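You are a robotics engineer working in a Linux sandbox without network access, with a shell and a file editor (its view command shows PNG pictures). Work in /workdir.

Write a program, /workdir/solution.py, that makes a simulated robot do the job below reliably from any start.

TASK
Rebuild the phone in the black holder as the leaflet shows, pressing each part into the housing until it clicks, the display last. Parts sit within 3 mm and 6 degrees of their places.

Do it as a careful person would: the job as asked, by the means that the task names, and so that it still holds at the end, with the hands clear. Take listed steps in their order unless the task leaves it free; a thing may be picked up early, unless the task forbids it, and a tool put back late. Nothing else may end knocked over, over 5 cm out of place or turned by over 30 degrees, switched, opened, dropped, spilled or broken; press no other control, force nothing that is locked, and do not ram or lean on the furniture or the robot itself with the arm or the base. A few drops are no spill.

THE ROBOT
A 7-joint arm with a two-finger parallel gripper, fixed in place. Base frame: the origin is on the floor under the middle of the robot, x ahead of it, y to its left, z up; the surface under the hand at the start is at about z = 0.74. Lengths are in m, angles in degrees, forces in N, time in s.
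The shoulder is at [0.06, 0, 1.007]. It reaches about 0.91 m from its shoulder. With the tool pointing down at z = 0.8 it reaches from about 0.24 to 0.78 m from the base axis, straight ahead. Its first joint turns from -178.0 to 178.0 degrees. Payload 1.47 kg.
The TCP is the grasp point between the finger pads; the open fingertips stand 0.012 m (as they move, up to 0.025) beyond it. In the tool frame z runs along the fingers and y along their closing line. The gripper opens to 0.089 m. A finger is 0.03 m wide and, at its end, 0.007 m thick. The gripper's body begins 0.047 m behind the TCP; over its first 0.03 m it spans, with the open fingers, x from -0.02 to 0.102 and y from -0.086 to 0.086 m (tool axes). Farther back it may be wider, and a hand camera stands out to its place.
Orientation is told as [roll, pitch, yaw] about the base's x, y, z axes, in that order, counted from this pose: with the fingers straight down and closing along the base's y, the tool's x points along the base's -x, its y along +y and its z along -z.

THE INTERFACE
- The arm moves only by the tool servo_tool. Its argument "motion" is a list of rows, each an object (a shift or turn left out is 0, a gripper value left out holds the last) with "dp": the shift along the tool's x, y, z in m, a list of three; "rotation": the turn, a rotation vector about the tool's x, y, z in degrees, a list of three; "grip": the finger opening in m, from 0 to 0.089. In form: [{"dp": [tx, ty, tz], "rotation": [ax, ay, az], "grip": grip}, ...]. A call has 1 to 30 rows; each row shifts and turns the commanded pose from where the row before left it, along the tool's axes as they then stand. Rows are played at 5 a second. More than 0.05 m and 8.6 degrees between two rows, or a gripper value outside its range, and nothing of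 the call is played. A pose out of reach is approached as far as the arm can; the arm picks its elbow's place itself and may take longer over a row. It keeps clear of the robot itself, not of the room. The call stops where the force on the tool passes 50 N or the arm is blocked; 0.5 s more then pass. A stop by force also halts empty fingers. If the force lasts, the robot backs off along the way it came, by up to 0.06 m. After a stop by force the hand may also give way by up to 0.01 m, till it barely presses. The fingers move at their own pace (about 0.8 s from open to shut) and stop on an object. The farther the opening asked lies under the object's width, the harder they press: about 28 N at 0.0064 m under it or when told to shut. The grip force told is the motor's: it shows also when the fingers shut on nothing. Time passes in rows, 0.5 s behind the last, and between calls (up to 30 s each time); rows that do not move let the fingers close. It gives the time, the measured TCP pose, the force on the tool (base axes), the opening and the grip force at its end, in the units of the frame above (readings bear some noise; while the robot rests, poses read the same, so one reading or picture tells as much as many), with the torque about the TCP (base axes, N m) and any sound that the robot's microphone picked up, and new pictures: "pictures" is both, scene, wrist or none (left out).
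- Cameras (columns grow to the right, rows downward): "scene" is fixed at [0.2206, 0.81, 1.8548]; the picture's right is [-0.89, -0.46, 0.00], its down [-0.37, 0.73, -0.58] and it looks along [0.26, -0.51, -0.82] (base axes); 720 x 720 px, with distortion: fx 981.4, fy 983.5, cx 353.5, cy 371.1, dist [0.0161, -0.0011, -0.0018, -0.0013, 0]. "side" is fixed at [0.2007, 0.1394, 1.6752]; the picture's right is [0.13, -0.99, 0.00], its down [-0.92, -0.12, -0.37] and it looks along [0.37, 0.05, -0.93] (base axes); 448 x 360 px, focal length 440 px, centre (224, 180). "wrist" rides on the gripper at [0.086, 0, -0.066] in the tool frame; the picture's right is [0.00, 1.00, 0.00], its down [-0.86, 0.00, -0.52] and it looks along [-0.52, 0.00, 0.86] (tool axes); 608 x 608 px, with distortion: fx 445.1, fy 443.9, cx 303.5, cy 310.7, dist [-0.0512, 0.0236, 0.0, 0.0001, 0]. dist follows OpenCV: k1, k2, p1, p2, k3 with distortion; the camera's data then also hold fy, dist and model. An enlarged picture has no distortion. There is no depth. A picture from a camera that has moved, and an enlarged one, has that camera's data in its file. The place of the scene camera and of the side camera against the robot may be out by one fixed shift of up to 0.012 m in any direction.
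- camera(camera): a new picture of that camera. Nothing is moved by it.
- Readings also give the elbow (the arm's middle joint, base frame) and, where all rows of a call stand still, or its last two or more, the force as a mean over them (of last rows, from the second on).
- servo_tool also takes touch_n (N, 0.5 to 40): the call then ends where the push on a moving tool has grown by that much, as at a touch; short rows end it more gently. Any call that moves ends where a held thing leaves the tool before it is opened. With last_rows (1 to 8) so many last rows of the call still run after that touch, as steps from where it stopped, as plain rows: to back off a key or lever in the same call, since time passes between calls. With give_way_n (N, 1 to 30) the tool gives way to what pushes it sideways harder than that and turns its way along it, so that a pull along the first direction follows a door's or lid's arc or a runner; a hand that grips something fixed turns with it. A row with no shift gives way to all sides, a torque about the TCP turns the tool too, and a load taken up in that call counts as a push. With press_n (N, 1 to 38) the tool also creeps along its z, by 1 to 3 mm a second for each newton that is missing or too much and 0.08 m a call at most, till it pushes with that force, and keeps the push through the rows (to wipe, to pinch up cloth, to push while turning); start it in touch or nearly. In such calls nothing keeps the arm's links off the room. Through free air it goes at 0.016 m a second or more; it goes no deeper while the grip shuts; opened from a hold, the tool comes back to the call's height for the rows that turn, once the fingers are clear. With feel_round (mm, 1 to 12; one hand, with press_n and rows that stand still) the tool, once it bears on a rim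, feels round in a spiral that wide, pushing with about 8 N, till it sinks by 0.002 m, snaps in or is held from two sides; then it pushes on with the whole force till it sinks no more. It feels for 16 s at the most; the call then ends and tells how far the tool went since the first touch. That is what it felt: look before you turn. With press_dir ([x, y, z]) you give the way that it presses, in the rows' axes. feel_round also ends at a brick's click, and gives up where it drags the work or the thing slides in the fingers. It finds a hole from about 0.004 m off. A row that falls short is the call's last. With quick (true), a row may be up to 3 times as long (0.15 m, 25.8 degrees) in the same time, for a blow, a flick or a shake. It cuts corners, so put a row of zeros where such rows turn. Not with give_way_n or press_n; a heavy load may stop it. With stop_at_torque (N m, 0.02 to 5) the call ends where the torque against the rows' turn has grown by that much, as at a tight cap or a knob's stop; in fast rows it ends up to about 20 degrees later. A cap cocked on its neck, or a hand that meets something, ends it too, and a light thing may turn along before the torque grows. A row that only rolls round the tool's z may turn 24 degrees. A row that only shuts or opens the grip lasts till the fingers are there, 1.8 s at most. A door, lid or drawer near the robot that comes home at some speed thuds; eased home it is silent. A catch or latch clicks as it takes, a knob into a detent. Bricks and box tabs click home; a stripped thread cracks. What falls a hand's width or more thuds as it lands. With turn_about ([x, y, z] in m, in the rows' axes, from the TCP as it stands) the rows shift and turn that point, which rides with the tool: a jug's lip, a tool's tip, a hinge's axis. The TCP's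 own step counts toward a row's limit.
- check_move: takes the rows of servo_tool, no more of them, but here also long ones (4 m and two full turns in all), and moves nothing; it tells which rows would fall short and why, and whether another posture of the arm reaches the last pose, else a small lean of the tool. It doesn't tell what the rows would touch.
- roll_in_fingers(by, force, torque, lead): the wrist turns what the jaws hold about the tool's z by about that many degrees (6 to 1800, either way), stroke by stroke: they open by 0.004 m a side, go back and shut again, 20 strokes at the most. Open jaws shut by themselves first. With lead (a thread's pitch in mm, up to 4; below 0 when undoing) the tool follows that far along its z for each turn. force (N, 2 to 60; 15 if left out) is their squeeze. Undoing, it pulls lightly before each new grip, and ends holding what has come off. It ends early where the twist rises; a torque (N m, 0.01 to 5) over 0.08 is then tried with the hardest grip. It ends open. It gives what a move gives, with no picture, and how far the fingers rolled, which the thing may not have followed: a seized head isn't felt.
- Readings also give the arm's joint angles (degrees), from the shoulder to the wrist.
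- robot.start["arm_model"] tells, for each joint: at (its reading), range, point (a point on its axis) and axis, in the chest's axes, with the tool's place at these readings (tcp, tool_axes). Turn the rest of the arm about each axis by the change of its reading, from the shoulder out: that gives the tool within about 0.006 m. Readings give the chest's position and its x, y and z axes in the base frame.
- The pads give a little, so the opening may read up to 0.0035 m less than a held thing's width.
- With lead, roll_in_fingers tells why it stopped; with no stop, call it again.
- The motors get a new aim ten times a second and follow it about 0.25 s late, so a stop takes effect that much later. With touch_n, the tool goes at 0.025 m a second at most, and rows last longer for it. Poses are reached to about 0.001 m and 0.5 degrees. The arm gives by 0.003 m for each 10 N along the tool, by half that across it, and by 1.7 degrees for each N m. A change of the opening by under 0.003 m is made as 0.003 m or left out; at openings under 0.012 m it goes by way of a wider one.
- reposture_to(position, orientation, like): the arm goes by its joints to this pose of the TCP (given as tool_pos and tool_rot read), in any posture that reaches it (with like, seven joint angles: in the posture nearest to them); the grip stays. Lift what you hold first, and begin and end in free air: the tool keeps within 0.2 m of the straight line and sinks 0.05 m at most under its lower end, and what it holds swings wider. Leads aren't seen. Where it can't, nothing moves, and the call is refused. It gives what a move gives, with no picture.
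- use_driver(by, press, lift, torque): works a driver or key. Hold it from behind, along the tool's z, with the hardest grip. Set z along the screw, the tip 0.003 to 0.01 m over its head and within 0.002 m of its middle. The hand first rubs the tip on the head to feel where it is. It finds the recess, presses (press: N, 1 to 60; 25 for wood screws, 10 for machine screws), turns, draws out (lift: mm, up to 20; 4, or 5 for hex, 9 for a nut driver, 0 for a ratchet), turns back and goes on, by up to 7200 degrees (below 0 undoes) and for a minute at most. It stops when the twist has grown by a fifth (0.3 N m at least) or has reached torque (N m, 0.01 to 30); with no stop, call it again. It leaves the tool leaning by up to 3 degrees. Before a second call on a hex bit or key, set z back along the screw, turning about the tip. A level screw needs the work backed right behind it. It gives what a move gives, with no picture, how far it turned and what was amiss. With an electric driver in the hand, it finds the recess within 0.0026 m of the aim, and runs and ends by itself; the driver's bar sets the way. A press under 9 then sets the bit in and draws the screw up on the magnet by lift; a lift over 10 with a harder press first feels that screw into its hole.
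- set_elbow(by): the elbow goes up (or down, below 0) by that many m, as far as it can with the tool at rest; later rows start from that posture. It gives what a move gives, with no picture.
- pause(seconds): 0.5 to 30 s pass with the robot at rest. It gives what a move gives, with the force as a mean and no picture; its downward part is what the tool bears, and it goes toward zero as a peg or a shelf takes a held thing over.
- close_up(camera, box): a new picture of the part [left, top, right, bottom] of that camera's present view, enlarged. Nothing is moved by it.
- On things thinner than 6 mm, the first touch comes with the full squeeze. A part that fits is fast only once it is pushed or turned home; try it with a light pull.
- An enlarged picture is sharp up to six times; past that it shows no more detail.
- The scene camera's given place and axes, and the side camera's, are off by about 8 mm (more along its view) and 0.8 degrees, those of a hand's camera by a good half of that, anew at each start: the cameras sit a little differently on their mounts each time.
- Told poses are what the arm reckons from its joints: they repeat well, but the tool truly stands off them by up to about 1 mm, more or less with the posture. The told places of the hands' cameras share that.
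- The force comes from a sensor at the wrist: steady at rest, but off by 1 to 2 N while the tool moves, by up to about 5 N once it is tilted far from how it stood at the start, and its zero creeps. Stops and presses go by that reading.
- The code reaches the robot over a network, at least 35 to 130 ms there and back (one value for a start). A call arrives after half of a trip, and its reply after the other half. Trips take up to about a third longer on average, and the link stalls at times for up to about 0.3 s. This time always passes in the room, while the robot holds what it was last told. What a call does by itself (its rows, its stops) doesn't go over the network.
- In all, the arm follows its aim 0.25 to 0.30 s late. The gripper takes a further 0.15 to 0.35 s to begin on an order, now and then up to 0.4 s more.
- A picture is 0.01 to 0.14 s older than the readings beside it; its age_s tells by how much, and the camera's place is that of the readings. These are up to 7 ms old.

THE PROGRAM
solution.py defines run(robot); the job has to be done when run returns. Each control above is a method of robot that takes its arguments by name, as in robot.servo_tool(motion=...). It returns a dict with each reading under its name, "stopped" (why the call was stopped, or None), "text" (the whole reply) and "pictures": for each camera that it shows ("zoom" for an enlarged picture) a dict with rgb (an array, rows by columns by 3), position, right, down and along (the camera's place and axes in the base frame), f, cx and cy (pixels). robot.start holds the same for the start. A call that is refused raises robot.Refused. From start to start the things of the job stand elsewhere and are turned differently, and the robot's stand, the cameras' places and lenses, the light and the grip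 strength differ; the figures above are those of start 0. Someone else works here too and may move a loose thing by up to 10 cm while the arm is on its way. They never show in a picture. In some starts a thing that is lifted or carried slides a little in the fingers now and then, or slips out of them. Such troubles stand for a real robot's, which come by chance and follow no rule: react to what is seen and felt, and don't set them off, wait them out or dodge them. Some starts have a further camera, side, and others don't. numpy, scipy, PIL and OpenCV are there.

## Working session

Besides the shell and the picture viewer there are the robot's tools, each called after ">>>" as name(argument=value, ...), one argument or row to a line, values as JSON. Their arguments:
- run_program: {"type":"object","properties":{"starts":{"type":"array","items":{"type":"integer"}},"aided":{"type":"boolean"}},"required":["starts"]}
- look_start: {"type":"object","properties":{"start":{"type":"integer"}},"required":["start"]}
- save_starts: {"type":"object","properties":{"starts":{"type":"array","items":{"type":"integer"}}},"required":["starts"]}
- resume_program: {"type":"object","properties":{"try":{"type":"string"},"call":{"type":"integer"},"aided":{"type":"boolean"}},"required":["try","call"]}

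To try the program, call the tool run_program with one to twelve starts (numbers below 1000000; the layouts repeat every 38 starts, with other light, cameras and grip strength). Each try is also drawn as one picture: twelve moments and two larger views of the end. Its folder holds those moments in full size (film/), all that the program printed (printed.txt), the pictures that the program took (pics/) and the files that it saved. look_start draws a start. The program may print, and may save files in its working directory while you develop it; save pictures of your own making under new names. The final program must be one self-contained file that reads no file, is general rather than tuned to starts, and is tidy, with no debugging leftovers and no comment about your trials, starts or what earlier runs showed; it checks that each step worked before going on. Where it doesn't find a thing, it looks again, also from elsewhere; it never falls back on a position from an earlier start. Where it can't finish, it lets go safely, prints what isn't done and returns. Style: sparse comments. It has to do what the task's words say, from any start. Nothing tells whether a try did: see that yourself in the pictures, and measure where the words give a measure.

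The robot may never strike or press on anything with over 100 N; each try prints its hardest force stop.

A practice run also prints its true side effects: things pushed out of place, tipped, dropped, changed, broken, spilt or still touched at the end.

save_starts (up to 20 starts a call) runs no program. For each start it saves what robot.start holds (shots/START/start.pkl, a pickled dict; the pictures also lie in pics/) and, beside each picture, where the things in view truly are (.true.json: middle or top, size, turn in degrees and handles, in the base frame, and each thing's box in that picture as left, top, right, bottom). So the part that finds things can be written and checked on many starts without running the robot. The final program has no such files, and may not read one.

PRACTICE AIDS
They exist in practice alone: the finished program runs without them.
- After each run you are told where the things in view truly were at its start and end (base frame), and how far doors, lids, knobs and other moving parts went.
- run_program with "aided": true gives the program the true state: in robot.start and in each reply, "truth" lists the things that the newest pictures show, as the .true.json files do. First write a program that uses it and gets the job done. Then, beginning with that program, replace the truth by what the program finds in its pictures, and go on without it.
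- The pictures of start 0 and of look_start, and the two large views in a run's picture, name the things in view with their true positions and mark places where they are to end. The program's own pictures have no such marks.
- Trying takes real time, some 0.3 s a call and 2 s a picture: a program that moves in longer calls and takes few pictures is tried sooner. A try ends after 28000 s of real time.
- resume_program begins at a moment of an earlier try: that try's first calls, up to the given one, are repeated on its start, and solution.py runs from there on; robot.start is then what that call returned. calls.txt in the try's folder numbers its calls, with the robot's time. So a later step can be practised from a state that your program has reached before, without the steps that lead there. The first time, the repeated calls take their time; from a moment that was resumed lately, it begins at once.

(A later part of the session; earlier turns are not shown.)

```bash
cd /workdir && cat src/f_job.py
```

```text
# ---------------------------------------------------------------- grasps

# facing: where the hand camera points, in the part's frame; offset: along that way; pitch: the lean about the
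# closing line; roll: the share of the part's sideways tilt that the hand follows; slack: the spare opening.
Style = namedtuple("Style", "facing offset pitch roll slack")
Grasp = namedtuple("Grasp", "style tool width opening slant")

DEPTH = 4.3  # how far the fingertips pass a part's top
STEEP = 60  # the greatest pitch
PROUD = 1.3  # how far a part stands out before it clicks
# These are pressed with the fingertips along the phone, the others across it, clear of the holder's posts.
LENGTHWISE = (HOUSING, BOARD, BATTERY, SHIELD, DISPLAY)
# These would click in even when askew.
POCKETLESS = (LINK, SHIELD, BRACKET, COVER)


def grasp_at(part, pose, style):
    width = part.w if style.facing % 180 else part.h
    frame = pose @ turn(z=style.facing)
    ahead, side = frame[:3, 0], frame[:3, 1]
    slope = np.degrees(np.arcsin(side[2]))
    axes = turn(z=heading(side) - 90) @ turn(x=180 + style.roll * slope) @ turn(y=style.pitch)
    slant = np.arcsin(axes[:3, 2] @ ahead)
    # A slanted pad bears near its lower corner only.
    lead = np.sign(slant) * min(FINGER, 1 / max(np.tan(abs(slant)), 0.01)) - 1.5 * np.sin(slant)
    corner = apply(inv(axes) @ frame, lattice([style.offset - lead], [-width / 2, width / 2], [part.thick - DEPTH]))
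    sides = apply(inv(axes) @ frame, lattice([style.offset], [-width / 2, width / 2], [0, part.thick]))[:, 1]
    width = np.ptp(sides)
    tool = axes @ shift(corner[:, 0].mean() + FINGER * np.sign(slant), sides.mean(), corner[:, 2].max() - tip_length(width))
    return Grasp(style, tool, width, min(width + style.slack, 88.8), slant)


def bite(grasp, short):
    """How much of the pads meets the part if the fingers stop this much short; slanted pads reach lower."""
    return DEPTH - max(short, 0) - 1.9 * np.cos(grasp.slant) ** 2


def least_bite(part):
    return -2.0 if part.thin else -0.5


def seating(bench, part, hold, width, sink):
    """The cost and the turn of the easiest way to lay a part that is held so into its place."""
    options = []
    for yaw in range(0, 360, part.period or 90):
        tool = bench.seat(part) @ turn(z=yaw) @ hold
        along = abs(tool[:3, 1] @ bench.holder[:3, 0]) > 0.7
        cost = strain(tool) + 3 * bench.overhang(tool, width + 25) + 2 * max(sink(fingertips(tool, width, 4)), 0)
        options.append((cost + 3 * (along != (part in LENGTHWISE)) + 2 * (yaw > 0), yaw))
    return min(options)


def parking_cost(part):
    return 80 if part.thin else 30


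def plan_grasp(bench, part, failed, direct):
    """The best way to take the part; direct asks for one that needs no new grip to fit it or to turn it over."""
    pose, options = bench.places[part], []
    for facing in (0, 90, 180, 270):
        length, width = (part.h, part.w) if facing % 180 else (part.w, part.h)
        end = max(length / 2 - 4, 0) * (part.period > 0)
        offsets = np.linspace(-27, 27, 7) if length > 70 else {-end, 0, end}
        rolls = (1, 0.5, 0) if tilt_of(pose) > 4 else [1]
        for style in itertools.product([facing] * (width < 84), offsets, range(-42, STEEP + 1, 6), rolls, (10, 5)):
            style = Style(*style)
            cost = (0.15 if length > 70 else 1) * abs(style.offset + end * part.overturned)
            cost += 0.3 * abs(style.pitch) + 6 * (1 - style.roll) + 3 * (style.slack < 10) + 4 * (width > 70)
            cost += sum(40 / (1 + abs(style.offset - f.offset) / 10 + abs(style.pitch - f.pitch) / 30) for f in failed if f.facing == facing)
            options.append((cost, style))
    sink, sink_at_seat = bench.relief(pose, part), bench.relief(bench.seat(part), part)
    best = np.inf, None
    for cost, style in sorted(options):
        if cost >= best[0]:
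            break
        grasp = grasp_at(part, pose, style)
        body = apply(grasp.tool, BODY)[:, 2].min()
        cost += strain(grasp.tool) + 0.15 * bench.overhang(grasp.tool, grasp.opening) + 5 * max(bench.table + 26 - body, 0)
        eye = apply(inv(pose) @ grasp.tool, bench.camera[:3, 3])
        cost += 100 * max(0.5 - eye[2] / norm(eye), 0)
        if cost < best[0]:
            short = max(sink(fingertips(grasp.tool, grasp.width, grasp.opening - grasp.width)), 0)
            cost += 6 * short + 25 * max(1.5 - bite(grasp, short), 0) + 100 * (bite(grasp, short) < least_bite(part))
            if part.overturned:
                cost += 2 * parking_cost(part) * (style.pitch < STEEP or part.big and grasp.width < 70)
            elif direct and cost < best[0]:
                straight = seating(bench, part, inv(pose) @ shift(z=short) @ grasp.tool, grasp.width, sink_at_seat)[0]
                cost += min(straight if style.roll == 1 else np.inf, parking_cost(part))
            best = min(best, (cost, style))
    log("plan", part, best, to_vector(pose))  #DEV
    return grasp_at(part, pose, best[1])


def plan_shove(bench, part, chance):
    """The pose of the shut fingers and the stroke that push a hemmed-in part to where it can be gripped."""
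    pose, options = bench.places[part], []
    sink = bench.relief(pose, part, 220)
    underside = apply(pose, lattice(np.linspace(-0.45, 0.45, 9) * part.w, np.linspace(-0.48, 0.48, 15) * part.h, [0]))
    styles = [Style(90, offset, 0, 1, 10) for offset in (-27, 0, 27)] if part.big else [Style(facing, 0, 0, 1, 10) for facing in (0, 90)]
    fallen = lying(*pose[:2, 3], underside[:, 2].min(), yaw_of(pose))
    grasps = [grasp_at(part, at, style) for at in (pose, fallen) for style in styles]
    grips = [fingertips(grasp.tool, grasp.width, 14) for grasp in grasps]
    for facing, yaw, side in itertools.product(range(0, 360, 90), range(0, 360, 90), (0, -0.15, 0.15)):
        length, width = (part.h, part.w) if facing % 180 else (part.w, part.h)
        frame = level(pose @ turn(z=facing) @ shift(-length / 2, side * width, part.thick))
        tool = frame @ lying(-10 if yaw % 180 else -18, 0, tip_length(0) - 4, yaw) @ turn(x=180)
        short = max(sink(fingertips(tool, 0, 3)) + 1, 0)
        tool = shift(z=short) @ tool
        first = 3 * short + 30 * max(short - 2.5, 0) + 40 * abs(side) + strain(tool) + bench.overhang(tool, 0) + chance.uniform(0, 8)
        swept = np.r_[underside + [0, 0, max(sink(underside), 0)], fingertips(tool, 0)]
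        for slant in (0, -12, 12):
            blocked = 0
            for distance in range(10, 131, 10):
                stroke = distance * (frame @ turn(z=slant))[:3, 0]
                blocked = max(blocked, sink(swept + stroke) - 1)
                drop = [0, 0, min(sink(underside + stroke), 0)]
                cramp = max(min(sink(tips + stroke + drop) for tips in grips), 0)
                cost = first + 15 * blocked + 12 * min(cramp, 6) + 0.15 * distance + 0.4 * abs(slant)
                options.append((cost + bench.remoteness(pose[:3, 3] + stroke), tool, stroke))
    log("shove", part, to_vector(pose), [(o[0], to_vector(inv(level(pose)) @ o[1])[:3], o[2] @ pose[:3, :3]) for o in sorted(options, key=lambda o: o[0])[:1]])  #DEV
    return min(options, key=lambda option: option[0])[1:]


# ---------------------------------------------------------------- the job

class Job:
    def __init__(self, robot):
        self.robot = robot
        self.hand = Hand(robot)
        self.bench = Bench(robot, self.hand)
        self.held = self.width = self.hold = None
        self.failed, self.misses, self.clicks, self.misplaced = [], 0, 0, False

    # ------------------------------------------------------------ taking and carrying

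    def held_pose(self):
        return self.hand.pose @ inv(self.hold)

    def mark_let_go(self):
        part, pose = self.held, level(self.held_pose())
        self.bench.places[part] = lying(*pose[:2, 3], self.bench.floor(part, pose), yaw_of(pose))
        self.held, self.misplaced = None, False

    def check_hold(self):
        part = self.held
        if self.hand.opening < self.width - 2.5 or self.hand.squeeze < 1:
            self.mark_let_go()
            if not self.at_seat(part, 3):
                self.bench.lose(part)
            raise Trouble(f"the {part} slipped out")

    def at_seat(self, part, within):
        bench = self.bench
        return not part.overturned and norm(bench.places[part][:2, 3] - bench.seat(part)[:2, 3]) < within

    def carry(self, goal):
        try:
            self.bench.go(goal, load=self.held.corners(inv(self.hold)))
        finally:
            self.check_hold()

    def release(self, slack):
        self.mark_let_go()
        self.hand.grip(self.width + slack)
        self.hand.rise(12, 6)

    def find_height(self, part, pose, style):
        """Corrects the height of a part that lies flat: by touch if it is small and free (None if it isn't felt), else by what it lies on."""
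        hand, bench = self.hand, self.bench
        floor = bench.floor(part, pose)
        if not part.big:
            tool = grasp_at(part, pose, style).tool
            tool = shift(z=max(pose[2, 3], floor) + part.thick - lowest(tool, 0)) @ tool
            tips = fingertips(tool, 0, 2)
            if (bench.ground(tips, part) - floor <= tips[:, 2] - tips[:, 2].min() + part.thick / 2).all():
                hand.settle(shift(z=8) @ tool, 2, 2, grip=0)
                touched = hand.feel_down(16)
                felt = hand.tip - part.thick
                log("touch", felt - pose[2, 3], felt - floor)  #DEV
                hand.rise(6)
                return bench.lens.at_height(level(pose), felt) if touched and felt > floor - 3 else None
        return bench.lens.at_height(level(pose), floor) if -6 < pose[2, 3] - floor < 3 else pose

    def shove(self, part):
        hand, bench = self.hand, self.bench
        tool, stroke = plan_shove(bench, part, hand.chance)
        way = stroke / norm(stroke)
        self.failed, self.misses = [], 0
        bench.go(shift(z=10) @ tool, grip=0)
        if hand.feel_down(10 + 2 * part.thin) and not part.thin:
            hand.rise(1)
        hand.move(shift(*way * min(norm(stroke) + 6, 48)) @ hand.aim, 4, touch_n=6)
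        log("shoved", hand.pose[:3, 3] - tool[:3, 3], stroke, hand.stopped)  #DEV
        bench.places[part] = shift(*hand.pose[:2, 3] - tool[:2, 3]) @ bench.places[part]
        hand.move(shift(*-4 * way) @ shift(z=4) @ hand.aim)

    def approach(self, part, direct):
        """Stands over the part, checks that it is still there, and returns the grasp to use."""
        hand, bench = self.hand, self.bench
        grasp = plan_grasp(bench, part, self.failed, direct)
        self.failed.append(grasp.style)
        bench.go(shift(z=29) @ grasp.tool, grip=grasp.opening + 20)
        pose = bench.sight(part, bench.places[part], 15, least=0.5)
        if pose is not None and tilt_of(pose) < (1.5 if part.big else 5):
            pose = self.find_height(part, pose, grasp.style)
        if pose is None or not bench.could_lie(part, pose):
            bench.lose(part)
            raise Trouble(f"the {part} is not where it was seen")
        bench.places[part] = pose
        grasp = plan_grasp(bench, part, self.failed[:-1], direct)
        self.failed[-1] = grasp.style
        short = bench.relief(pose, part)(fingertips(grasp.tool, grasp.width, 4))
        if bite(grasp, short) < least_bite(part) + 1.5 * self.misses:
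            self.shove(part)
            raise Trouble(f"the {part} had to be pushed into the open")
        if gap(hand.aim, grasp.tool)[1] > 8 or norm(hand.aim[:2, 3] - grasp.tool[:2, 3]) > 10:
            bench.go(shift(z=25) @ grasp.tool, grip=grasp.opening)
        return grasp

    def pick(self, part, direct=True):
        """Lifts the part. Returns the pitch of the grasp and whether the part sits squarely in the fingers."""
        hand, bench = self.hand, self.bench
        grasp = self.approach(part, direct)
        pose = bench.places[part]
        flat = not part.big and tilt_of(pose) < 5
        hand.settle(shift(*10.5 * pose[:3, 2]) @ grasp.tool, grip=grasp.opening)
        hand.grip(grasp.opening)
        seen = bench.sight(part, pose, 4, LEVEL if flat else FREE)
        if seen is None or gap(seen, pose)[0] > 7:
            raise Trouble(f"the {part} is no longer where it was")
        pose = bench.places[part] = seen
        grasp = grasp_at(part, pose, grasp.style)
        hand.settle(shift(*7.5 * pose[:3, 2]) @ grasp.tool, 0.7, 2)
        self.misses += 1
        if hand.move(grasp.tool, 1, touch_n=2.5):
            hand.settle(grasp.tool, 0.6, 0.6)
        purchase = bite(grasp, hand.pose[2, 3] - grasp.tool[2, 3])
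        log("depth", DEPTH - hand.pose[2, 3] + grasp.tool[2, 3], purchase, hand.force)  #DEV
        if purchase < -1:
            raise Trouble(f"something is in the fingers' way at the {part}")
        if purchase < 1.5:
            hand.play([shift(z=-1) @ hand.aim] * 2)
        hand.grip(grasp.width - 3)
        if part.big and purchase > 1.5:
            hand.grip(grasp.width - 6.2)
        self.held, self.width, self.hold = part, grasp.width, inv(pose) @ hand.pose
        hand.rise(15, 6)
        if not part.overturned and part is not BATTERY and tilt_of(pose) < 5 and pose[2, 3] > bench.floor(part, pose) + 4:
            bench.pedestals.append(Block(level(pose), part.w - 3, part.h - 3))
        self.check_hold()
        self.failed, self.misses, self.clicks = self.failed[:-1], 0, hand.clicks
        del bench.places[part]
        self.look_in_hand()
        return grasp.style.pitch, flat or part.big and grasp.style.roll == 1

    def look_in_hand(self):
        part, guess = self.held, self.held_pose()
        pose = self.bench.sight(part, guess, *((8, FREE, 0.55) if part.big else (4, TIPPED, 0.45)))
        if pose is not None:
            if not part.big and gap(guess, pose)[1] < 25:
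                # A small part rights itself as it is set down.
                pose = shift(*(pose - guess)[:3] @ [0, 0, part.thick / 2, 1]) @ guess
            self.hold = inv(pose) @ self.hand.pose

    def lay_aside(self, attitude):
        """Sets the held part down on a clear patch of the table, tilted by attitude and if possible turned as in the phone."""
        hand, bench, part = self.hand, self.bench, self.held
        hold = attitude @ self.hold
        hold = shift(z=-min(part.corners(attitude)[:, 2].min(), lowest(hold, self.width))) @ hold
        spot = bench.clear_patch(max(part.radius + 5, 55))
        goals = {yaw: lying(*spot, yaw_of(bench.holder) + yaw) @ hold for yaw in range(-180, 180, 15)}

        def cost(yaw):
            body = apply(goals[yaw], BODY)
            return strain(goals[yaw]) + (yaw / 60) ** 2 + 5 * max((bench.ground(body) + 8 - body[:, 2]).max(), 0)

        self.carry(shift(z=22) @ goals[min(goals, key=cost)])
        touched = hand.feel_down(28, 3)
        self.check_hold()
        if not touched:
            raise Trouble(f"there was nothing to lay the {part} on")
        pose = self.held_pose()
        self.release(6)
        return pose

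    def park(self):
        # The fingers are to be level, even if the part is not square in them.
        closing = self.hold[:3, 1]
        self.lay_aside(turn(*np.degrees(np.cross(closing, closing * [1, 1, 0]))))

    def turn_over(self):
        """Gives the held part a quarter turn, sets it down, and tips it on if it then stands on an edge."""
        hand, bench, part = self.hand, self.bench, self.held
        corners = part.corners(self.lay_aside(turn(*-90 * self.hold[:3, 1])))
        bench.lose(part)
        height = np.ptp(corners[:, 2])
        if height > 8:
            frame = lying(*corners.mean(0)[:2], bench.table + height - 2.5 + tip_length(0), heading(hand.pose[:3, 0]))
            tool = min((frame @ lying(-18, 0, 0, yaw) @ turn(x=180) for yaw in (-90, 90)), key=strain)
            bench.go(tool, grip=0)
            hand.move(shift(*(10 + 0.8 * height) * frame[:3, 0]) @ tool, 3, touch_n=4)
            hand.rise(10)

    # ------------------------------------------------------------ fitting

    def watch_phone(self):
        """Finds the phone anew, or the holder while that is empty."""
        bench = self.bench
        model, guess = (HOLDER, bench.holder) if bench.phone is None else (assembly(bench.fitted), bench.phone)
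        view = bench.look(model.corners(guess, 5))
        view.hide(self.held.corners(self.held_pose(), 1))
        fit = max((fit_pose([view], model, guess, RAISED, reach) for reach in (1.2, 3)), key=lambda f: f.agreement)
        log("phone", to_vector(inv(guess) @ fit.pose), fit.agreement, fit.visible)  #DEV
        if fit.agreement > 0.5 and bench.phone is None:
            bench.holder = fit.pose
        elif fit.agreement > 0.5:
            bench.phone = fit.pose

    def lay_in(self):
        hand, bench, part = self.hand, self.bench, self.held
        posts = bench.holder[2, 3] + POST_HEIGHT
        hover = max(8.5 if part is HOUSING else 6, posts + 2 - lowest(bench.seat(part) @ self.hold, self.width))
        self.carry(shift(z=hover + 2) @ bench.seat(part) @ self.hold)
        if part is not DISPLAY:
            self.watch_phone()
        for attempt in range(6):
            self.look_in_hand()
            off = to_vector(inv(bench.seat(part)) @ self.held_pose())
            log("over", off)  #DEV
            if attempt and norm(off[:2]) + np.radians(abs(off[5])) * part.radius < 0.55:
                break
            hand.settle(shift(z=hover) @ bench.seat(part) @ self.hold, 0.35)
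            self.check_hold()
        hand.feel_down(hover + 3)
        self.check_hold()
        log("put", to_vector(inv(bench.seat(part)) @ self.held_pose()))  #DEV
        self.release(4)

    def stand_over(self, part, opening):
        """Brings the fingertips over the part's place, clear of the posts. Returns the pose in which they meet its top."""
        hand, bench = self.hand, self.bench
        facing = 90 if part in LENGTHWISE else 180 * (abs(yaw_of(inv(bench.phone) @ hand.pose)) > 90)
        tool = bench.seat(part) @ lying(-3.7 * (part in (LINK, COVER)), 0, part.thick + tip_length(opening), facing) @ turn(x=180)
        if gap(hand.aim, tool)[1] > 10:
            bench.go(shift(z=20) @ tool, grip=opening)
        hand.settle(shift(z=9) @ tool, 0.5 if opening else 1, grip=opening)
        hand.grip(opening)
        return tool

    def square_up(self, part):
        """Straightens a part that lies askew in its place by closing the fingers on it."""
        hand, width = self.hand, part.w if part in LENGTHWISE else part.h
        self.stand_over(part, width + 9)
        hand.feel_down(12)
        hand.grip(width - 1.5)
        log("squared", hand.tip - self.bench.phone[2, 3], hand.opening, hand.squeeze)  #DEV
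        hand.grip(width + 4)
        hand.rise(12, 6)

    def make_fast(self, part, squarings=2):
        """Checks that a part lies in its place and presses it home. Returns whether that worked."""
        bench = self.bench
        seat = bench.seat(part) @ shift(z=0 if part is HOUSING else PROUD)
        pose = bench.sight(part, seat, 8, FREE if part.big else LEVEL, 0.5 if part.marks else 0.8)
        if pose is None:
            # A dark module may be in its pocket all the same.
            return not (part.big or part.thin) and self.press(part)
        bench.places[part] = pose
        off = inv(seat) @ bench.lens.at_height(pose, seat[2, 3])
        askew = abs(wrap(yaw_of(off), part.period)) if part.period else 0
        if part is HOUSING:
            return max(norm(off[:2, 3]), pose[2, 3] - seat[2, 3], askew, tilt_of(off)) < 2.2
        if part in POCKETLESS and askew > (2.5 if squarings else 5.5):
            sticks_out = abs(part.corners(off)[:, :2]).max(0) - [part.w / 2, part.h / 2]
            if not squarings or sticks_out.max() > 4:
                return False
            self.square_up(part)
            return self.make_fast(part, squarings - 1)
        return norm(off[:2, 3]) < 2.5 and max(askew, tilt_of(off)) < (4 if part.big else 12) and self.press(part)

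    def press(self, part):
        """Presses on the part's place with shut fingers. Returns whether the part has clicked."""
        hand, tool = self.hand, self.stand_over(part, 0)
        if hand.feel_down(12) and hand.pose[2, 3] < tool[2, 3] + PROUD + 2:
            log("felt", hand.pose[2, 3] - tool[2, 3])  #DEV
            hand.push(42 if part is DISPLAY else 27, lambda: hand.clicks > self.clicks)
        hand.settle(shift(z=18) @ tool, 2, 2)
        return hand.clicks > self.clicks

    def install(self, part):
        """One attempt at a part. Returns whether it is in."""
        bench = self.bench
        face = bench.locate(part)
        if face is not part:
            if self.pick(face)[0] == STEEP and (self.width > 70 or not face.big):
                self.turn_over()
            else:
                self.park()
            return False
        if self.misplaced or not self.at_seat(part, 8):
            square = self.pick(part)[1]
            cost, yaw = seating(bench, part, self.hold, self.width, bench.relief(bench.seat(part), part))
            if not square or cost > parking_cost(part):
                self.park()
                return False
            self.hold = turn(z=yaw) @ self.hold
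            self.lay_in()
        self.misplaced = not self.make_fast(part)
        if self.misplaced:
            log("TROUBLE misplaced")  #DEV
            print(f"Trying again: the {part} did not go in.")
            return False
        pose = bench.places.pop(part)
        if part is HOUSING:
            bench.phone = level(pose)
        else:
            bench.fitted.append(part)
        return True

    def clear_battery(self):
        """Takes the battery aside if it lies on or next to the holder or another part."""
        bench = self.bench
        battery = bench.locate(BATTERY)
        others = [block_of(HOLDER, bench.holder), *bench.unnamed]
        others += [block_of(part, pose) for part, pose in bench.places.items() if part is not battery]
        points = grid_on(bench.places[battery], battery.w, battery.h, 0.25)
        if len(bench.places) <= len(SEATS) or min(beyond(block, points).min() for block in others) < 22:
            self.pick(battery, direct=False)
            self.park()
        return True

    # ------------------------------------------------------------ the whole

    def let_go(self):
        if self.held:
            self.hand.feel_down(80, 3)
            self.release(6)
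        self.hand.rise(15)
        self.hand.grip(self.hand.opening + 15)

    def persist(self, step, *args):
        self.failed, self.misses, self.clicks, self.misplaced = [], 0, self.hand.clicks, False
        self.bench.hint, self.bench.tried = None, []
        patience = 20
        while patience > 0:
            patience -= 1
            try:
                if step(*args):
                    return
            except (Trouble, self.robot.Refused) as trouble:
                print(f"Trying again: {trouble}.")
                log("TROUBLE", trouble)  #DEV
                if "nowhere" in str(trouble) and patience < 15: raise  #DEV
                patience -= 5 * isinstance(trouble, Lost)
                self.let_go()
        raise Trouble("a step kept failing")

    def rebuild(self):
        self.bench.survey()
        checkpoint(self, "survey")  #DEV
        self.persist(self.clear_battery)
        for part in [HOUSING, *SEATS]:
            checkpoint(self, part.name)  #DEV
            self.persist(self.install, part)

    def withdraw(self):
        self.let_go()
        self.hand.move(shift(z=100) @ self.bench.drawn_back(self.hand.aim, self.hand.opening), touch_n=8)


def run(robot):
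    job = Job(robot)
    for step in (job.rebuild, job.withdraw):
        try:
            step()
        except (Trouble, robot.Refused) as trouble:
            print(f"Stopped: {trouble}.")
    left = [HOUSING] * (job.bench.phone is None) + [part for part in SEATS if part not in job.bench.fitted]
    print(f"Not fitted: {', '.join(map(str, left))}." if left else "The phone is rebuilt.")
```

```bash
cd /workdir && cat build.py devlog.py ed.py sm.py lg.py mo.py q5.py; cat t6.py t7.py; cat x4.py; ls runs | tail -30
```

```text
"""build.py final | build.py [stop=NAME] [state=RUN:NAME] [exp=FILE]"""
import sys,glob,base64,zlib,pickle,re
src=''.join(open(f).read() for f in sorted(glob.glob('src/*.py')))
if sys.argv[1:]==['final']:
    out=''.join(l for l in src.splitlines(True) if '#DEV' not in l)
else:
    o=dict(a.split('=') for a in sys.argv[1:]); st=''
    if 'state' in o:
        r,n=o['state'].split(':'); raw=open(f'runs/{r}/state_{n}.pkl','rb').read(); st=base64.b64encode(zlib.compress(raw)).decode(); print('resume call',pickle.loads(raw)['n'])
    out=src+open('devlog.py').read()+f"STOP_AT={o.get('stop','').replace('_',' ')!r}\nSTATE={st!r}\n"+(open(o['exp']).read() if 'exp' in o else '')
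compile(out,'solution.py','exec'); open('solution.py','w').write(out)

# ---- development only
import pickle, base64, zlib, traceback, os
np.set_printoptions(precision=2, suppress=True, linewidth=250, legacy='1.25')
_LOG = open('log.txt', 'w', buffering=1); _CALLS = open('moves.txt', 'w', buffering=1)
_S = dict(t=0, n=0, pic=0, truth={})
def _r(a):
    if isinstance(a, (float, np.floating)): return round(float(a), 2)
    if isinstance(a, (list, tuple)): return [_r(x) for x in a]
    if isinstance(a, np.ndarray): return _r(a.tolist())
    if isinstance(a, dict): return {k: _r(v) for k, v in a.items()}
    return a
def log(*a): print(f"[{_S['t']:.0f} c{_S['n']} p{_S['pic']}]", *map(_r, a), file=_LOG)
def log_reply(h, r):
    _S['t'] = r['time_s']
    print(f"[{_S['t']} c{_S['n']}]", h.pose[:3, 3], 'tip', round(h.tip, 2), 'tw', round(twist_of(h.pose)), 'F', h.force, 'g', round(h.opening, 1), r['finger_force'], np.round(h.joints).astype(int), r.get('heard', ''), (r['stopped'] or '')[:70], file=_CALLS)
def log_view(v, r):
    _S['pic'] += 1
    d = {k: x for k, x in v.__dict__.items() if k not in ('rgb', 'blurred', 'clear')}
    d['jpg'] = cv2.imencode('.jpg', np.uint8(v.rgb), [cv2.IMWRITE_JPEG_QUALITY, 97, cv2.IMWRITE_JPEG_SAMPLING_FACTOR, cv2.IMWRITE_JPEG_SAMPLING_FACTOR_444])[1]; d['mask'] = cv2.imencode('.png', v.clear)[1]
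    d['truth'] = r.get('truth')
    pickle.dump(d, open(f"v{_S['pic']}.pkl", 'wb'))
def log_case(*a):
    if not os.path.exists(f"c{_S['pic']}.pkl"): pickle.dump(a, open(f"c{_S['pic']}.pkl", 'wb'))
class _Counting:
    def __init__(s, robot): s._r = robot; s.start = robot.start; s.Refused = robot.Refused
    def __getattr__(s, name):
        f = getattr(s._r, name)
        def call(**k):
            _S['n'] += 1
            return f(**k)
        return call
class _Stop(Exception): pass
_ALL = {p.name: p for p in [HOUSING, *SEATS]}
def checkpoint(job, name):
    b = job.bench
    st = {k: v for k, v in b.__dict__.items() if k not in ('robot', 'hand', 'lens', 'overview', 'unknown', 'places', 'fitted', 'trays', 'pedestals', 'unnamed')}
    st.update(trays=[tuple(t) for t in b.trays], blocks=[tuple(t) for t in b.pedestals], unnamed=[tuple(t) for t in b.unnamed], places={p.name: v for p, v in b.places.items() if p.name in _ALL}, fitted=[p.name for p in b.fitted],
              lens={k: getattr(b.lens, k) for k in ('f', 'centre', 'dist')}, aim=job.hand.aim, n=_S['n'], name=name,
              overview=dict({k: getattr(b.overview, k) for k in ('f', 'centre', 'dist', 'pose')}, jpg=cv2.imencode('.jpg', np.uint8(b.overview.rgb))[1]))
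    pickle.dump(st, open('state_' + name.replace(' ', '_') + '.pkl', 'wb'))
    log('=====', name)
    if name == STOP_AT: raise _Stop()
def _restore(robot):
    st = pickle.loads(zlib.decompress(base64.b64decode(STATE)))
    def view(d):
        v = View.__new__(View); v.__dict__.update(d); v.blurred = {}
        v.rgb = np.float32(cv2.imdecode(d['jpg'], 1)) if 'jpg' in d else np.zeros((608, 608, 3), np.float32); v.clear = np.ones((608, 608), np.uint8); return v
    robot.start['pictures'] = {'wrist': dict(rgb=np.zeros((608, 608, 3)), position=[0, 0, 0], right=[1, 0, 0], down=[0, 1, 0], along=[0, 0, 1], f=1, cx=0, cy=0)}
    job = Job(robot); _S['n'] = st.pop('n'); job.hand.aim = st.pop('aim'); name = st.pop('name')
    st.update(trays=[Block(*t) for t in st['trays']], pedestals=[Block(*t) for t in st.pop('blocks')], unnamed=[Block(*t) for t in st.get('unnamed', [])], places={_ALL[k]: v for k, v in st['places'].items()}, fitted=[_ALL[k] for k in st['fitted']], lens=view(st['lens']), overview=view(st['overview']))
    job.bench.__dict__.update(st); job.bench.chart()
    return job, name
_run = run
def run(robot):
    robot = _Counting(robot)
    try:
        if not STATE: return _run(robot)
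        job, name = _restore(robot)
        if 'experiment' in globals(): return experiment(job)
        if name == 'survey': job.persist(job.clear_battery); name = 'housing'
        names = list(_ALL)
        for n in names[names.index(name):]:
            checkpoint(job, n); job.persist(job.install, _ALL[n])
    except _Stop: pass
    except Exception:
        log('CRASH', traceback.format_exc()); print('CRASH',traceback.format_exc()[-150:])
import glob
def rep(a,b,count=1):
    hits=[f for f in sorted(glob.glob('/workdir/src/*.py'))+['/workdir/devlog.py'] if a in open(f).read()]
    assert len(hits)==1,(hits,a)
    p=open(hits[0]).read(); assert count==0 or p.count(a)==count,(p.count(a),a)
    open(hits[0],'w').write(p.replace(a,b))
def cut(a,b,new):
    hits=[f for f in sorted(glob.glob('/workdir/src/*.py')) if a in open(f).read()]
    assert len(hits)==1,(hits,a)
    p=open(hits[0]).read(); assert p.count(a)==1,a; i=p.index(a); j=p.index(b,i+1) if b else len(p)
    open(hits[0],'w').write(p[:i]+new+p[j:])
import sys,re,glob
# one line per part that had more than the injected trouble
for d in sorted(glob.glob(f'runs/{sys.argv[1]}*')):
    cur='start'; S={cur:[]}
    for l in open(d+'/log.txt'):
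        m=re.match(r'\[\d+ c\d+ p(\d+)\] (.*)',l)
        if not m: continue
        p,w=m.groups()
        if w.startswith('====='): cur=w[6:]; S[cur]=[]
        elif w.startswith('INJECT'): S[cur].append('INJ')
        elif w.startswith('found over'): S[cur].append(p+':back'+re.search(r' ([\d.]+) \[',w)[1])
        elif w.startswith(('TROUBLE','FAILED','CRASH')):
            t=w.replace('TROUBLE ','').replace(cur,'').replace('overturned','o')
            t=re.sub(r'\s+',' ',re.sub(r'\b(the|is|it|was|out|something|in)\b','',t)).strip()[:24]
            if not (S[cur][-1:]==['INJ'] and t=='slipped'): S[cur].append(p+':'+t)
            else: S[cur][-1]='inj'
    for k,v in S.items():
        if v and v!=['inj']: print(d[9:],k,'|',', '.join(g[0]+(f' x{len(g)}' if len(g)>1 else '') for g in [list(g) for _,g in __import__('itertools').groupby(v,lambda x:x.split(':')[-1])]).replace("fingers' way at",'way').replace('not where seen','gone'))
import sys,re
run=sys.argv[1]; pat=sys.argv[2] if len(sys.argv)>2 else '.'; sec=sys.argv[3] if len(sys.argv)>3 else None
cur='start'
for l in open(f'runs/{run}/log.txt'):
    if '=====' in l: cur=l.split('===== ')[1].strip()
    if (sec is None or re.fullmatch(sec,cur)) and re.search(pat,l): print(re.sub(r'-?0\.0\b(?!\d)','0',l.rstrip()).replace(', ',' ')[:200])
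import sys,re
run=sys.argv[1]; R=[tuple(map(int,a.split('-'))) for a in sys.argv[2:]]
for m in open(f'runs/{run}/moves.txt'):
    k=int(re.search(r' c(\d+)',m)[1])
    if any(a<=k<=b for a,b in R): print(re.sub(r'stopped in row \d+: ','',re.sub(r'\s+',' ',m))[:140])
# q5.py RUN n ... : redo sight on saved cases and draw
from q2 import *
import off
ims=[]
for a in sys.argv[1:]:
    if '_' in a: run=a; continue
    v=VV(run,a)
    try: c=pickle.load(open(f'runs/{run}/c{a}.pkl','rb'))
    except Exception: c=['none']
    im=(255*(v.rgb/255)**.75).astype(np.uint8)
    if c[0]=='sight':
        _,nm,guess,radius,freedom=c; p=PARTS[nm]; found=[examine(v,p,guess,freedom)]
        if found[0].quality<.7 and radius>4: found+=[examine(v,p,h.pose,freedom) for h in candidates(v,p,level(guess),radius,2)]
        s=max(found,key=lambda f:f.quality); print(run,a,nm,round(s.quality,2),to_vector(inv(guess)@s.pose)); im=draw(v,p,s.pose)
    elif c[0]=='scan':
        for nm in c[1]:
            for h in candidates(v,PARTS[nm],c[2],c[3],4):
                u=tuple(v.project(h.pose[:3,3]).astype(int)); cv2.circle(im,u,16,(255,0,255),1); cv2.putText(im,f'{h.quality:.2f}',(u[0]+16,u[1]),0,.7,(255,0,255),2)
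    cv2.putText(im,run[4:]+' '+a,(5,25),0,.9,(255,0,0),2); ims.append(im)
k=500 if len(ims)<=2 else 380 if len(ims)<=8 else 300
montage([cv2.resize(i,(k,k),interpolation=cv2.INTER_AREA) for i in ims],min(len(ims),4 if len(ims)<=8 else 6),'m.png')
import sys,re,glob,ast
from collections import defaultdict
D=defaultdict(list)
for pre in sys.argv[1:]:
  for d in sorted(glob.glob(f'runs/{pre}*')):
    L=[l for l in open(d+'/log.txt')]
    plan=None;hand=None
    for i,l in enumerate(L):
        w=l.split('] ',1)[1]
        if w.startswith('plan'): plan=re.search(r'\[[\d.]+, (\[.*?\])',w)[1]
        if w.startswith('sight'): hand=w
        if w.startswith('put') and i+1<len(L) and 'sight' in L[i+1]:
            put=ast.literal_eval(w[4:]); m=re.search(r'sight (.*?) (\[.*)',L[i+1]); s=max(ast.literal_eval(m[2])); h=max(ast.literal_eval(hand[hand.index('['):]))
            D[m[1]].append((d[5:],plan,put,s,h))
for k in ('display link','shield can','motor bracket','link cover'):
    print(k)
    for d,plan,put,s,h in D[k]: print(f'  {d:12} {plan:26} put {put[0]:5.1f}{put[1]:5.1f}{put[2]:5.1f} roll {h[1][3]:5.1f}{h[1][4]:5.1f} | q {s[0]:.2f} {s[1][0]:5.1f}{s[1][1]:5.1f} yaw {s[1][5]:5.1f}')
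# where the tool stood (housing frame) when each thin part was put
from off import *
import sys,re,ast,glob
for name in sys.argv[2:]:
  print(name)
  for d in sorted(sum((glob.glob(f'runs/{p}*') for p in sys.argv[1].split(',')),[])):
    try: ph=ST(d[5:],'display')['phone']
    except Exception: continue
    L=open(d+'/log.txt').readlines(); M={int(re.search(r' c(\d+)',m)[1]):m for m in open(d+'/moves.txt')}
    for i,l in enumerate(L):
        w=l.split('] ',1)[1]
        if w.startswith('depth'): dep=w.split()[1]
        if w.startswith('put') and 'sight '+name in L[i+1]:
            c=int(re.search(r' c(\d+)',l)[1]); m=M[c]; p=np.array(re.search(r'\] \[(.*?)\]',m)[1].split(),float); tip=float(re.search(r'tip (\S+)',m)[1])
            felt=[x.split()[-1] for x in L[i:i+4] if 'felt' in x]
            print(' ',d[9:],apply(inv(ph),p),'tip',round(tip-ph[2,3],2),'depth',dep,'put',ast.literal_eval(w[4:])[2],'felt',felt)

def experiment(job):
    global DEPTH
    h, b = job.hand, job.bench
    rng = np.random.default_rng(1)
    for part in (LINK, COVER, SHIELD, BRACKET):
        DEPTH = 4.3; job.failed = []
        g0 = job.approach(part, True); home = pose = b.places[part]; first = True
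        try:
            for pitch, offset, n in ((0, 0, 18), (42, 3.5 * (part is LINK), 12))[:2 if part is not BRACKET else 1]:
                style = Style(g0.style.facing, offset, pitch, 1, 10)
                g = grasp_at(part, pose, style); b.go(shift(z=25) @ g.tool, grip=g.opening)
                for i in range(n):
                    DEPTH = (4.3, 3.6, 2.9)[i * 3 // n]; staged = i % 2; drop = rng.choice([0.3, 1.6, 3.0]); slack = rng.choice([1.5, 4])
                    h.settle(shift(z=10.5) @ grasp_at(part, pose, style).tool, grip=g.opening); h.grip(g.opening)
                    pose = b.sight(part, level(pose), 4, LEVEL)
                    if first: home = pose; first = False
                    log('X landed', to_vector(inv(home) @ pose))
                    g = grasp_at(part, level(pose), style)
                    h.settle(shift(z=4) @ g.tool, 0.7, 2); h.settle(g.tool, 0.6, 0.35)
                    d = to_vector(inv(g.tool) @ h.pose); depth = DEPTH - h.pose[2, 3] + g.tool[2, 3]
                    if staged: h.grip(g.width + 1)
                    o1 = h.opening
                    h.grip(g.width - 3); hold = inv(level(pose)) @ h.pose; o2 = h.opening
                    h.rise(8, 6)
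                    guess = h.pose @ inv(hold); p = b.sight(part, guess, 4, TIPPED, 0.45)
                    if h.opening < g.width - 2.5 or h.squeeze < 1:
                        log('X slipped', part, pitch, depth, staged); continue
                    job.held, job.width, job.hold = part, g.width, hold
                    if p is not None: hold = inv(shift(*(p - guess)[:3] @ [0, 0, part.thick / 2, 1] * [1, 1, 0]) @ guess) @ h.pose
                    h.settle(shift(z=drop) @ home @ hold, 0.5, 0.4)
                    at = to_vector(inv(home) @ h.pose @ inv(hold))
                    h.grip(g.width + slack); o3, sq = h.opening, h.squeeze
                    if sq > 0.6: h.grip(g.width + 5)
                    job.held = None
                    log('X trial', part, pitch, depth, staged, d[1], None if p is None else to_vector(inv(guess) @ p), at, slack, [o1, o2, o3, sq]); pose = home
                    h.rise(6, 6)
        except Exception as e:
            log('X lost', part, repr(e)); job.held = None; h.rise(30)
032_start11
032_start14
032_start2
032_start29
032_start3
032_start30
032_start35
032_start4
032_start5
032_start7
032_start8
033_start8
034_start35
035_start3
036_start30
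037_start8
038_start8
039_start10
039_start12
039_start13
039_start15
039_start16
039_start17
039_start18
039_start19
039_start20
039_start21
039_start6
039_start9
040_start8
```

```bash
cd /workdir && python t6.py 039 | head -70
```

```text
display link
  039_start10  [180, 0, 6, 1, 10]         put  -0.6  0.2  4.2 roll   2.7 -0.7 | q 1.00   0.2  0.4 yaw   6.0
  039_start13  [180, 0, 6, 1, 10]         put   0.1  0.2  4.2 roll   4.7 -1.3 | q 1.00   0.1 -0.6 yaw   0.3
  039_start15  [180, 0, 6, 1, 10]         put  -0.1  0.6  4.0 roll  -3.0 -1.1 | q 1.00   0.3  0.9 yaw  -1.5
  039_start16  [180, 0, 6, 1, 10]         put  -0.4  0.1  4.6 roll  -1.2 -0.4 | q 1.00   0.5 -0.2 yaw   0.6
  039_start17  [180, 0, 6, 1, 10]         put  -0.4 -0.2  3.8 roll   4.6 -0.6 | q 1.00   0.8 -0.2 yaw  -0.1
  039_start18  [180, 0, 6, 1, 10]         put   0.0  0.1  3.5 roll  -4.4 -1.2 | q 1.00   0.5 -0.6 yaw   2.5
  039_start19  [0, 0, -6, 1, 10]          put   0.7  0.4  3.7 roll   2.7  2.6 | q 1.00  -0.0 -0.3 yaw  -3.4
  039_start20  [180, 0, 6, 1, 10]         put  -0.4  0.3  3.3 roll  -0.1 -0.7 | q 1.00   0.4 -0.2 yaw   1.3
  039_start21  [180, 0, 6, 1, 10]         put   0.1 -0.3  3.2 roll  -2.4 -1.4 | q 1.00   0.7 -0.1 yaw   0.2
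  039_start6   [180, 0, 6, 1, 10]         put   0.1  0.5  4.1 roll   3.8 -1.0 | q 1.00   0.4 -0.9 yaw   2.0
  039_start9   [180, 0, 6, 1, 10]         put  -0.3  0.5  4.5 roll   5.1 -1.5 | q 1.00   0.9 -0.2 yaw  -1.1
shield can
  039_start10  [90, 0, 0, 1, 10]          put   0.1  0.4  4.2 roll  -0.0 -3.8 | q 1.00  -0.1 -0.1 yaw  -0.2
  039_start13  [90, 0, 0, 1, 10]          put  -0.3  0.1  4.8 roll   0.1 -1.9 | q 1.00   0.0  0.0 yaw  -0.3
  039_start15  [180, 0, 6, 1, 10]         put  -0.1  0.3  4.2 roll  -3.5 -0.1 | q 1.00   0.7  0.2 yaw  -0.5
  039_start16  [180, 0, 6, 1, 10]         put   0.1  0.3  4.3 roll  -2.1 -1.9 | q 1.00   0.7  0.0 yaw  -0.6
  039_start17  [180, 0, 6, 1, 10]         put  -0.2  0.7  4.6 roll  -3.2 -0.0 | q 1.00   0.1  0.3 yaw   1.4
  039_start18  [180, 0, 6, 1, 10]         put  -0.2  0.6  3.1 roll   1.9  1.3 | q 1.00   0.3  0.5 yaw   0.3
  039_start20  [180, 0, 6, 1, 10]         put  -0.1  0.3  3.0 roll  -2.2 -1.3 | q 1.00  -0.3  0.1 yaw   0.6
  039_start21  [90, 0, 0, 1, 10]          put  -0.1  0.5  4.5 roll   1.0 -0.9 | q 0.98   0.7 -0.5 yaw  -0.1
  039_start6   [90, 0, 0, 1, 10]          put  -0.2  0.5  4.5 roll   1.7 -1.9 | q 1.00   0.1 -0.4 yaw   0.6
  039_start9   [90, 0, 0, 1, 10]          put   0.4 -0.2  5.4 roll   0.8  3.1 | q 1.00   0.2 -0.5 yaw  -1.0
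motor bracket
  039_start10  [0, 0, 0, 1, 10]           put   0.7  0.3  5.3 roll   0.1 -0.1 | q 0.96  -0.5  0.4 yaw  -0.2
  039_start13  [0, 0, 0, 1, 10]           put  -0.2  0.2  4.6 roll  -4.0 -1.7 | q 0.82   0.7  1.1 yaw  -0.2
  039_start15  [90, 0, 0, 1, 10]          put   0.1  0.9  6.2 roll   0.4 -1.3 | q 0.95   0.0 -0.5 yaw  -1.1
  039_start17  [90, 0, 0, 1, 10]          put   0.0  0.6  5.3 roll   0.9 -0.2 | q 0.89  -0.3  0.2 yaw  -0.1
  039_start18  [0, 0, 0, 1, 10]           put   0.1  0.3  4.7 roll   0.0  0.1 | q 0.95  -0.5  0.4 yaw  -0.4
  039_start20  [0, 0, 0, 1, 10]           put   0.5  0.2  4.2 roll   0.9 -1.4 | q 0.88  -0.1  1.3 yaw  -0.6
  039_start21  [90, 0, 0, 1, 10]          put   0.0  0.3  5.7 roll  -0.0 -0.1 | q 0.96   0.1  0.1 yaw  -0.5
  039_start6   [0, 0, 0, 1, 10]           put   0.6 -0.3  4.7 roll   4.3  0.1 | q 0.94  -0.0  0.7 yaw   0.7
  039_start9   [0, 0, 0, 1, 10]           put  -0.5 -0.1  4.2 roll  -0.3 -0.5 | q 0.87  -1.2  0.7 yaw   0.1
link cover
  039_start10  [180, 0, 0, 1, 10]         put  -0.0  0.2  4.7 roll  -1.0 -2.5 | q 1.00   0.6  0.1 yaw  -0.5
  039_start13  [180, 0, 0, 1, 10]         put  -0.3  0.6  5.3 roll  -7.8  0.6 | q 0.98   0.3  0.4 yaw  -4.1
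  039_start15  [180, 0, 0, 1, 10]         put  -0.5  0.5  4.4 roll   8.1 -1.2 | q 0.95   0.6  0.0 yaw  -4.0
  039_start17  [180, 0, 0, 1, 10]         put  -0.5 -0.2  4.8 roll   8.8 -0.7 | q 0.79   1.7 -1.3 yaw   2.7
  039_start17  [180, 4.5, 42, 1, 5]       put  -0.0  0.1  5.2 roll   1.2  6.8 | q 0.64  -0.3 -0.8 yaw  -0.0
  039_start17  [180, 4.5, -18, 1, 10]     put   0.1 -0.5  4.7 roll   1.4  3.4 | q 0.39   4.2 -0.4 yaw   0.7
  039_start17  [180, 0, 42, 1, 10]        put  -0.2 -0.3 -2.9 roll  -0.1  0.0 | q 0.36  -0.8 -0.9 yaw   1.1
  039_start18  [180, 0, 0, 1, 10]         put  -0.3 -0.2  5.4 roll  -8.6  0.7 | q 0.39   4.3  0.9 yaw  -1.6
  039_start20  [180, 0, 0, 1, 10]         put  -0.3 -0.1  6.1 roll   5.1 -0.4 | q 0.95   0.5  0.0 yaw  -2.5
  039_start21  [180, 0, 0, 1, 10]         put  -0.6 -0.5  4.9 roll  -0.0 -2.0 | q 1.00   0.1  0.2 yaw   0.4
  039_start6   [180, 0, 0, 1, 10]         put  -0.2 -0.6  4.6 roll   0.0  4.8 | q 0.97   0.7 -0.1 yaw   0.9
  039_start9   [180, 0, 0, 1, 10]         put   0.4 -0.1  5.1 roll  -4.4 -0.1 | q 0.87   1.1 -0.4 yaw  -0.5
```

```bash
cd /workdir && python sm.py 039 | cut -c1-260; python lg.py 039_start12 'phone|=====|put' | head -50; python lg.py 039_start18 'phone|=====|put' | tail -22
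```

```text
start12 vibration motor | 89:misplaced, 91:way, 93:slipped, 94:misplaced, 95:had to be pushed into op x7, 102:gone, 105:had to be pushed into op x8
start15 housing | 40:slipped
start16 motor bracket | 110:slipped, 114:no longer where, 116:slipped, 119:hand did not get where g, 121:slipped, 124:gone x9, 150:hand did not get where g, 151:gone x2, 156:hand did not get where g, 157:gone x2
start17 link cover | 130:misplaced, 132:slipped, 137:misplaced x2, 149:slipped x2, 163:misplaced, 165:way, 170:slipped, 180:misplaced, 181:gone x8
start18 link cover | 123:misplaced, 125:way, 127:slipped
start19 display link | 102:misplaced, 104:slipped, 107:misplaced, 109:way, 110:had to be pushed into op, 111:gone, 115:way, 117:slipped, 120:misplaced, 121:had to be pushed into op, 122:gone, 126:way x3, 131:had to be pushed into op, 132:gone, 136:slipped, 139
start20 housing | 31:slipped, 34:had to be pushed into op x2, 38:slipped
start21 battery | 45:gone
start6 survey | 33:battery gone
[58 c55 p35] ===== survey
[99 c75 p38] ===== housing
[132 c99 p42] phone [0.34 0.07 0.02 0 0 -0.04] 0.98 0.79
[136 c103 p44] put [0.25 0.43 -0.08 -0.1 -0.21 0.03]
[139 c106 p45] ===== main board
[167 c125 p49] phone [-0.28 0.18 -0.34 0 0 -0.02] 0.99 0.49
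[183 c139 p52] put [-0.32 0.38 5.28 0.14 0.19 -0.13]
[198 c151 p53] ===== battery
[224 c171 p57] phone [0.26 -0.88 0.13 0 0 0.03] 0.97 0.51
[232 c180 p60] put [-0.29 0.37 3.1 -0.1 0.1 0.09]
[248 c192 p61] ===== selfie camera
[278 c212 p65] phone [-0.64 -0.67 -0.22 0 0 0.14] 0.99 0.55
[283 c217 p67] put [-0.07 -0.37 3.4 -0.2 0.3 0.08]
[298 c229 p68] ===== earpiece
[325 c249 p72] phone [-0.33 0.01 0.27 0 0 -0.14] 0.96 0.54
[332 c255 p74] put [0.63 0.05 4.6 0 0.1 -0.02]
[347 c267 p75] ===== main camera
[376 c288 p79] phone [-0.09 0.07 -0.25 0 0 -0.07] 0.87 0.52
[379 c292 p81] put [-0.01 0.13 3.82 -0.1 0 0.18]
[396 c305 p82] ===== vibration motor
[427 c326 p86] phone [-0.76 0.35 1.27 0 0 0.09] 0.9 0.25
[442 c338 p88] put [0 0.86 2.04 0.3 0.1 0.2]
[444 c324 p77] phone [-0.31 -0.57 0.34 0 0 -0.16] 0.96 0.33
[453 c333 p80] put [-0.34 0.32 2.45 0 0.3 0.25]
[468 c344 p81] ===== charging module
[499 c365 p85] phone [1.25 0.77 -0.11 0 0 0.34] 0.95 0.45
[507 c372 p87] put [-0.64 0.19 5.07 -0.2 -0.1 -0.26]
[522 c383 p88] ===== loudspeaker
[551 c404 p92] phone [-0.14 -0.11 -0.17 0 0 0.14] 0.94 0.4
[554 c408 p94] put [0.35 0.42 4.98 0.1 0.1 -0.13]
[568 c419 p95] ===== display link
[598 c439 p99] phone [-0.97 0.18 -0.75 0 0 -0.32] 0.96 0.52
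[602 c443 p101] put [0 0.1 3.54 0 0 0.09]
[613 c451 p102] ===== shield can
[640 c471 p106] phone [0.16 -0.52 0.25 0 0 -0.12] 1.0 0.68
[644 c475 p108] put [-0.2 0.57 3.15 -0.4 0.1 0.22]
[665 c489 p109] ===== motor bracket
[694 c509 p113] phone [0.44 0.52 0.26 0 0 0.36] 0.99 0.5
[706 c519 p115] put [0.08 0.33 4.67 0.1 0.2 0.1]
[717 c527 p116] ===== link cover
[748 c547 p120] phone [-0.87 0.04 -0.11 0 0 -0.33] 0.87 0.49
[752 c551 p122] put [-0.26 -0.23 5.36 0 0.1 0.15]
[810 c592 p128] ===== display
[839 c614 p133] put [-0.34 0.18 0.88 0.24 -0.17 0.24]
```

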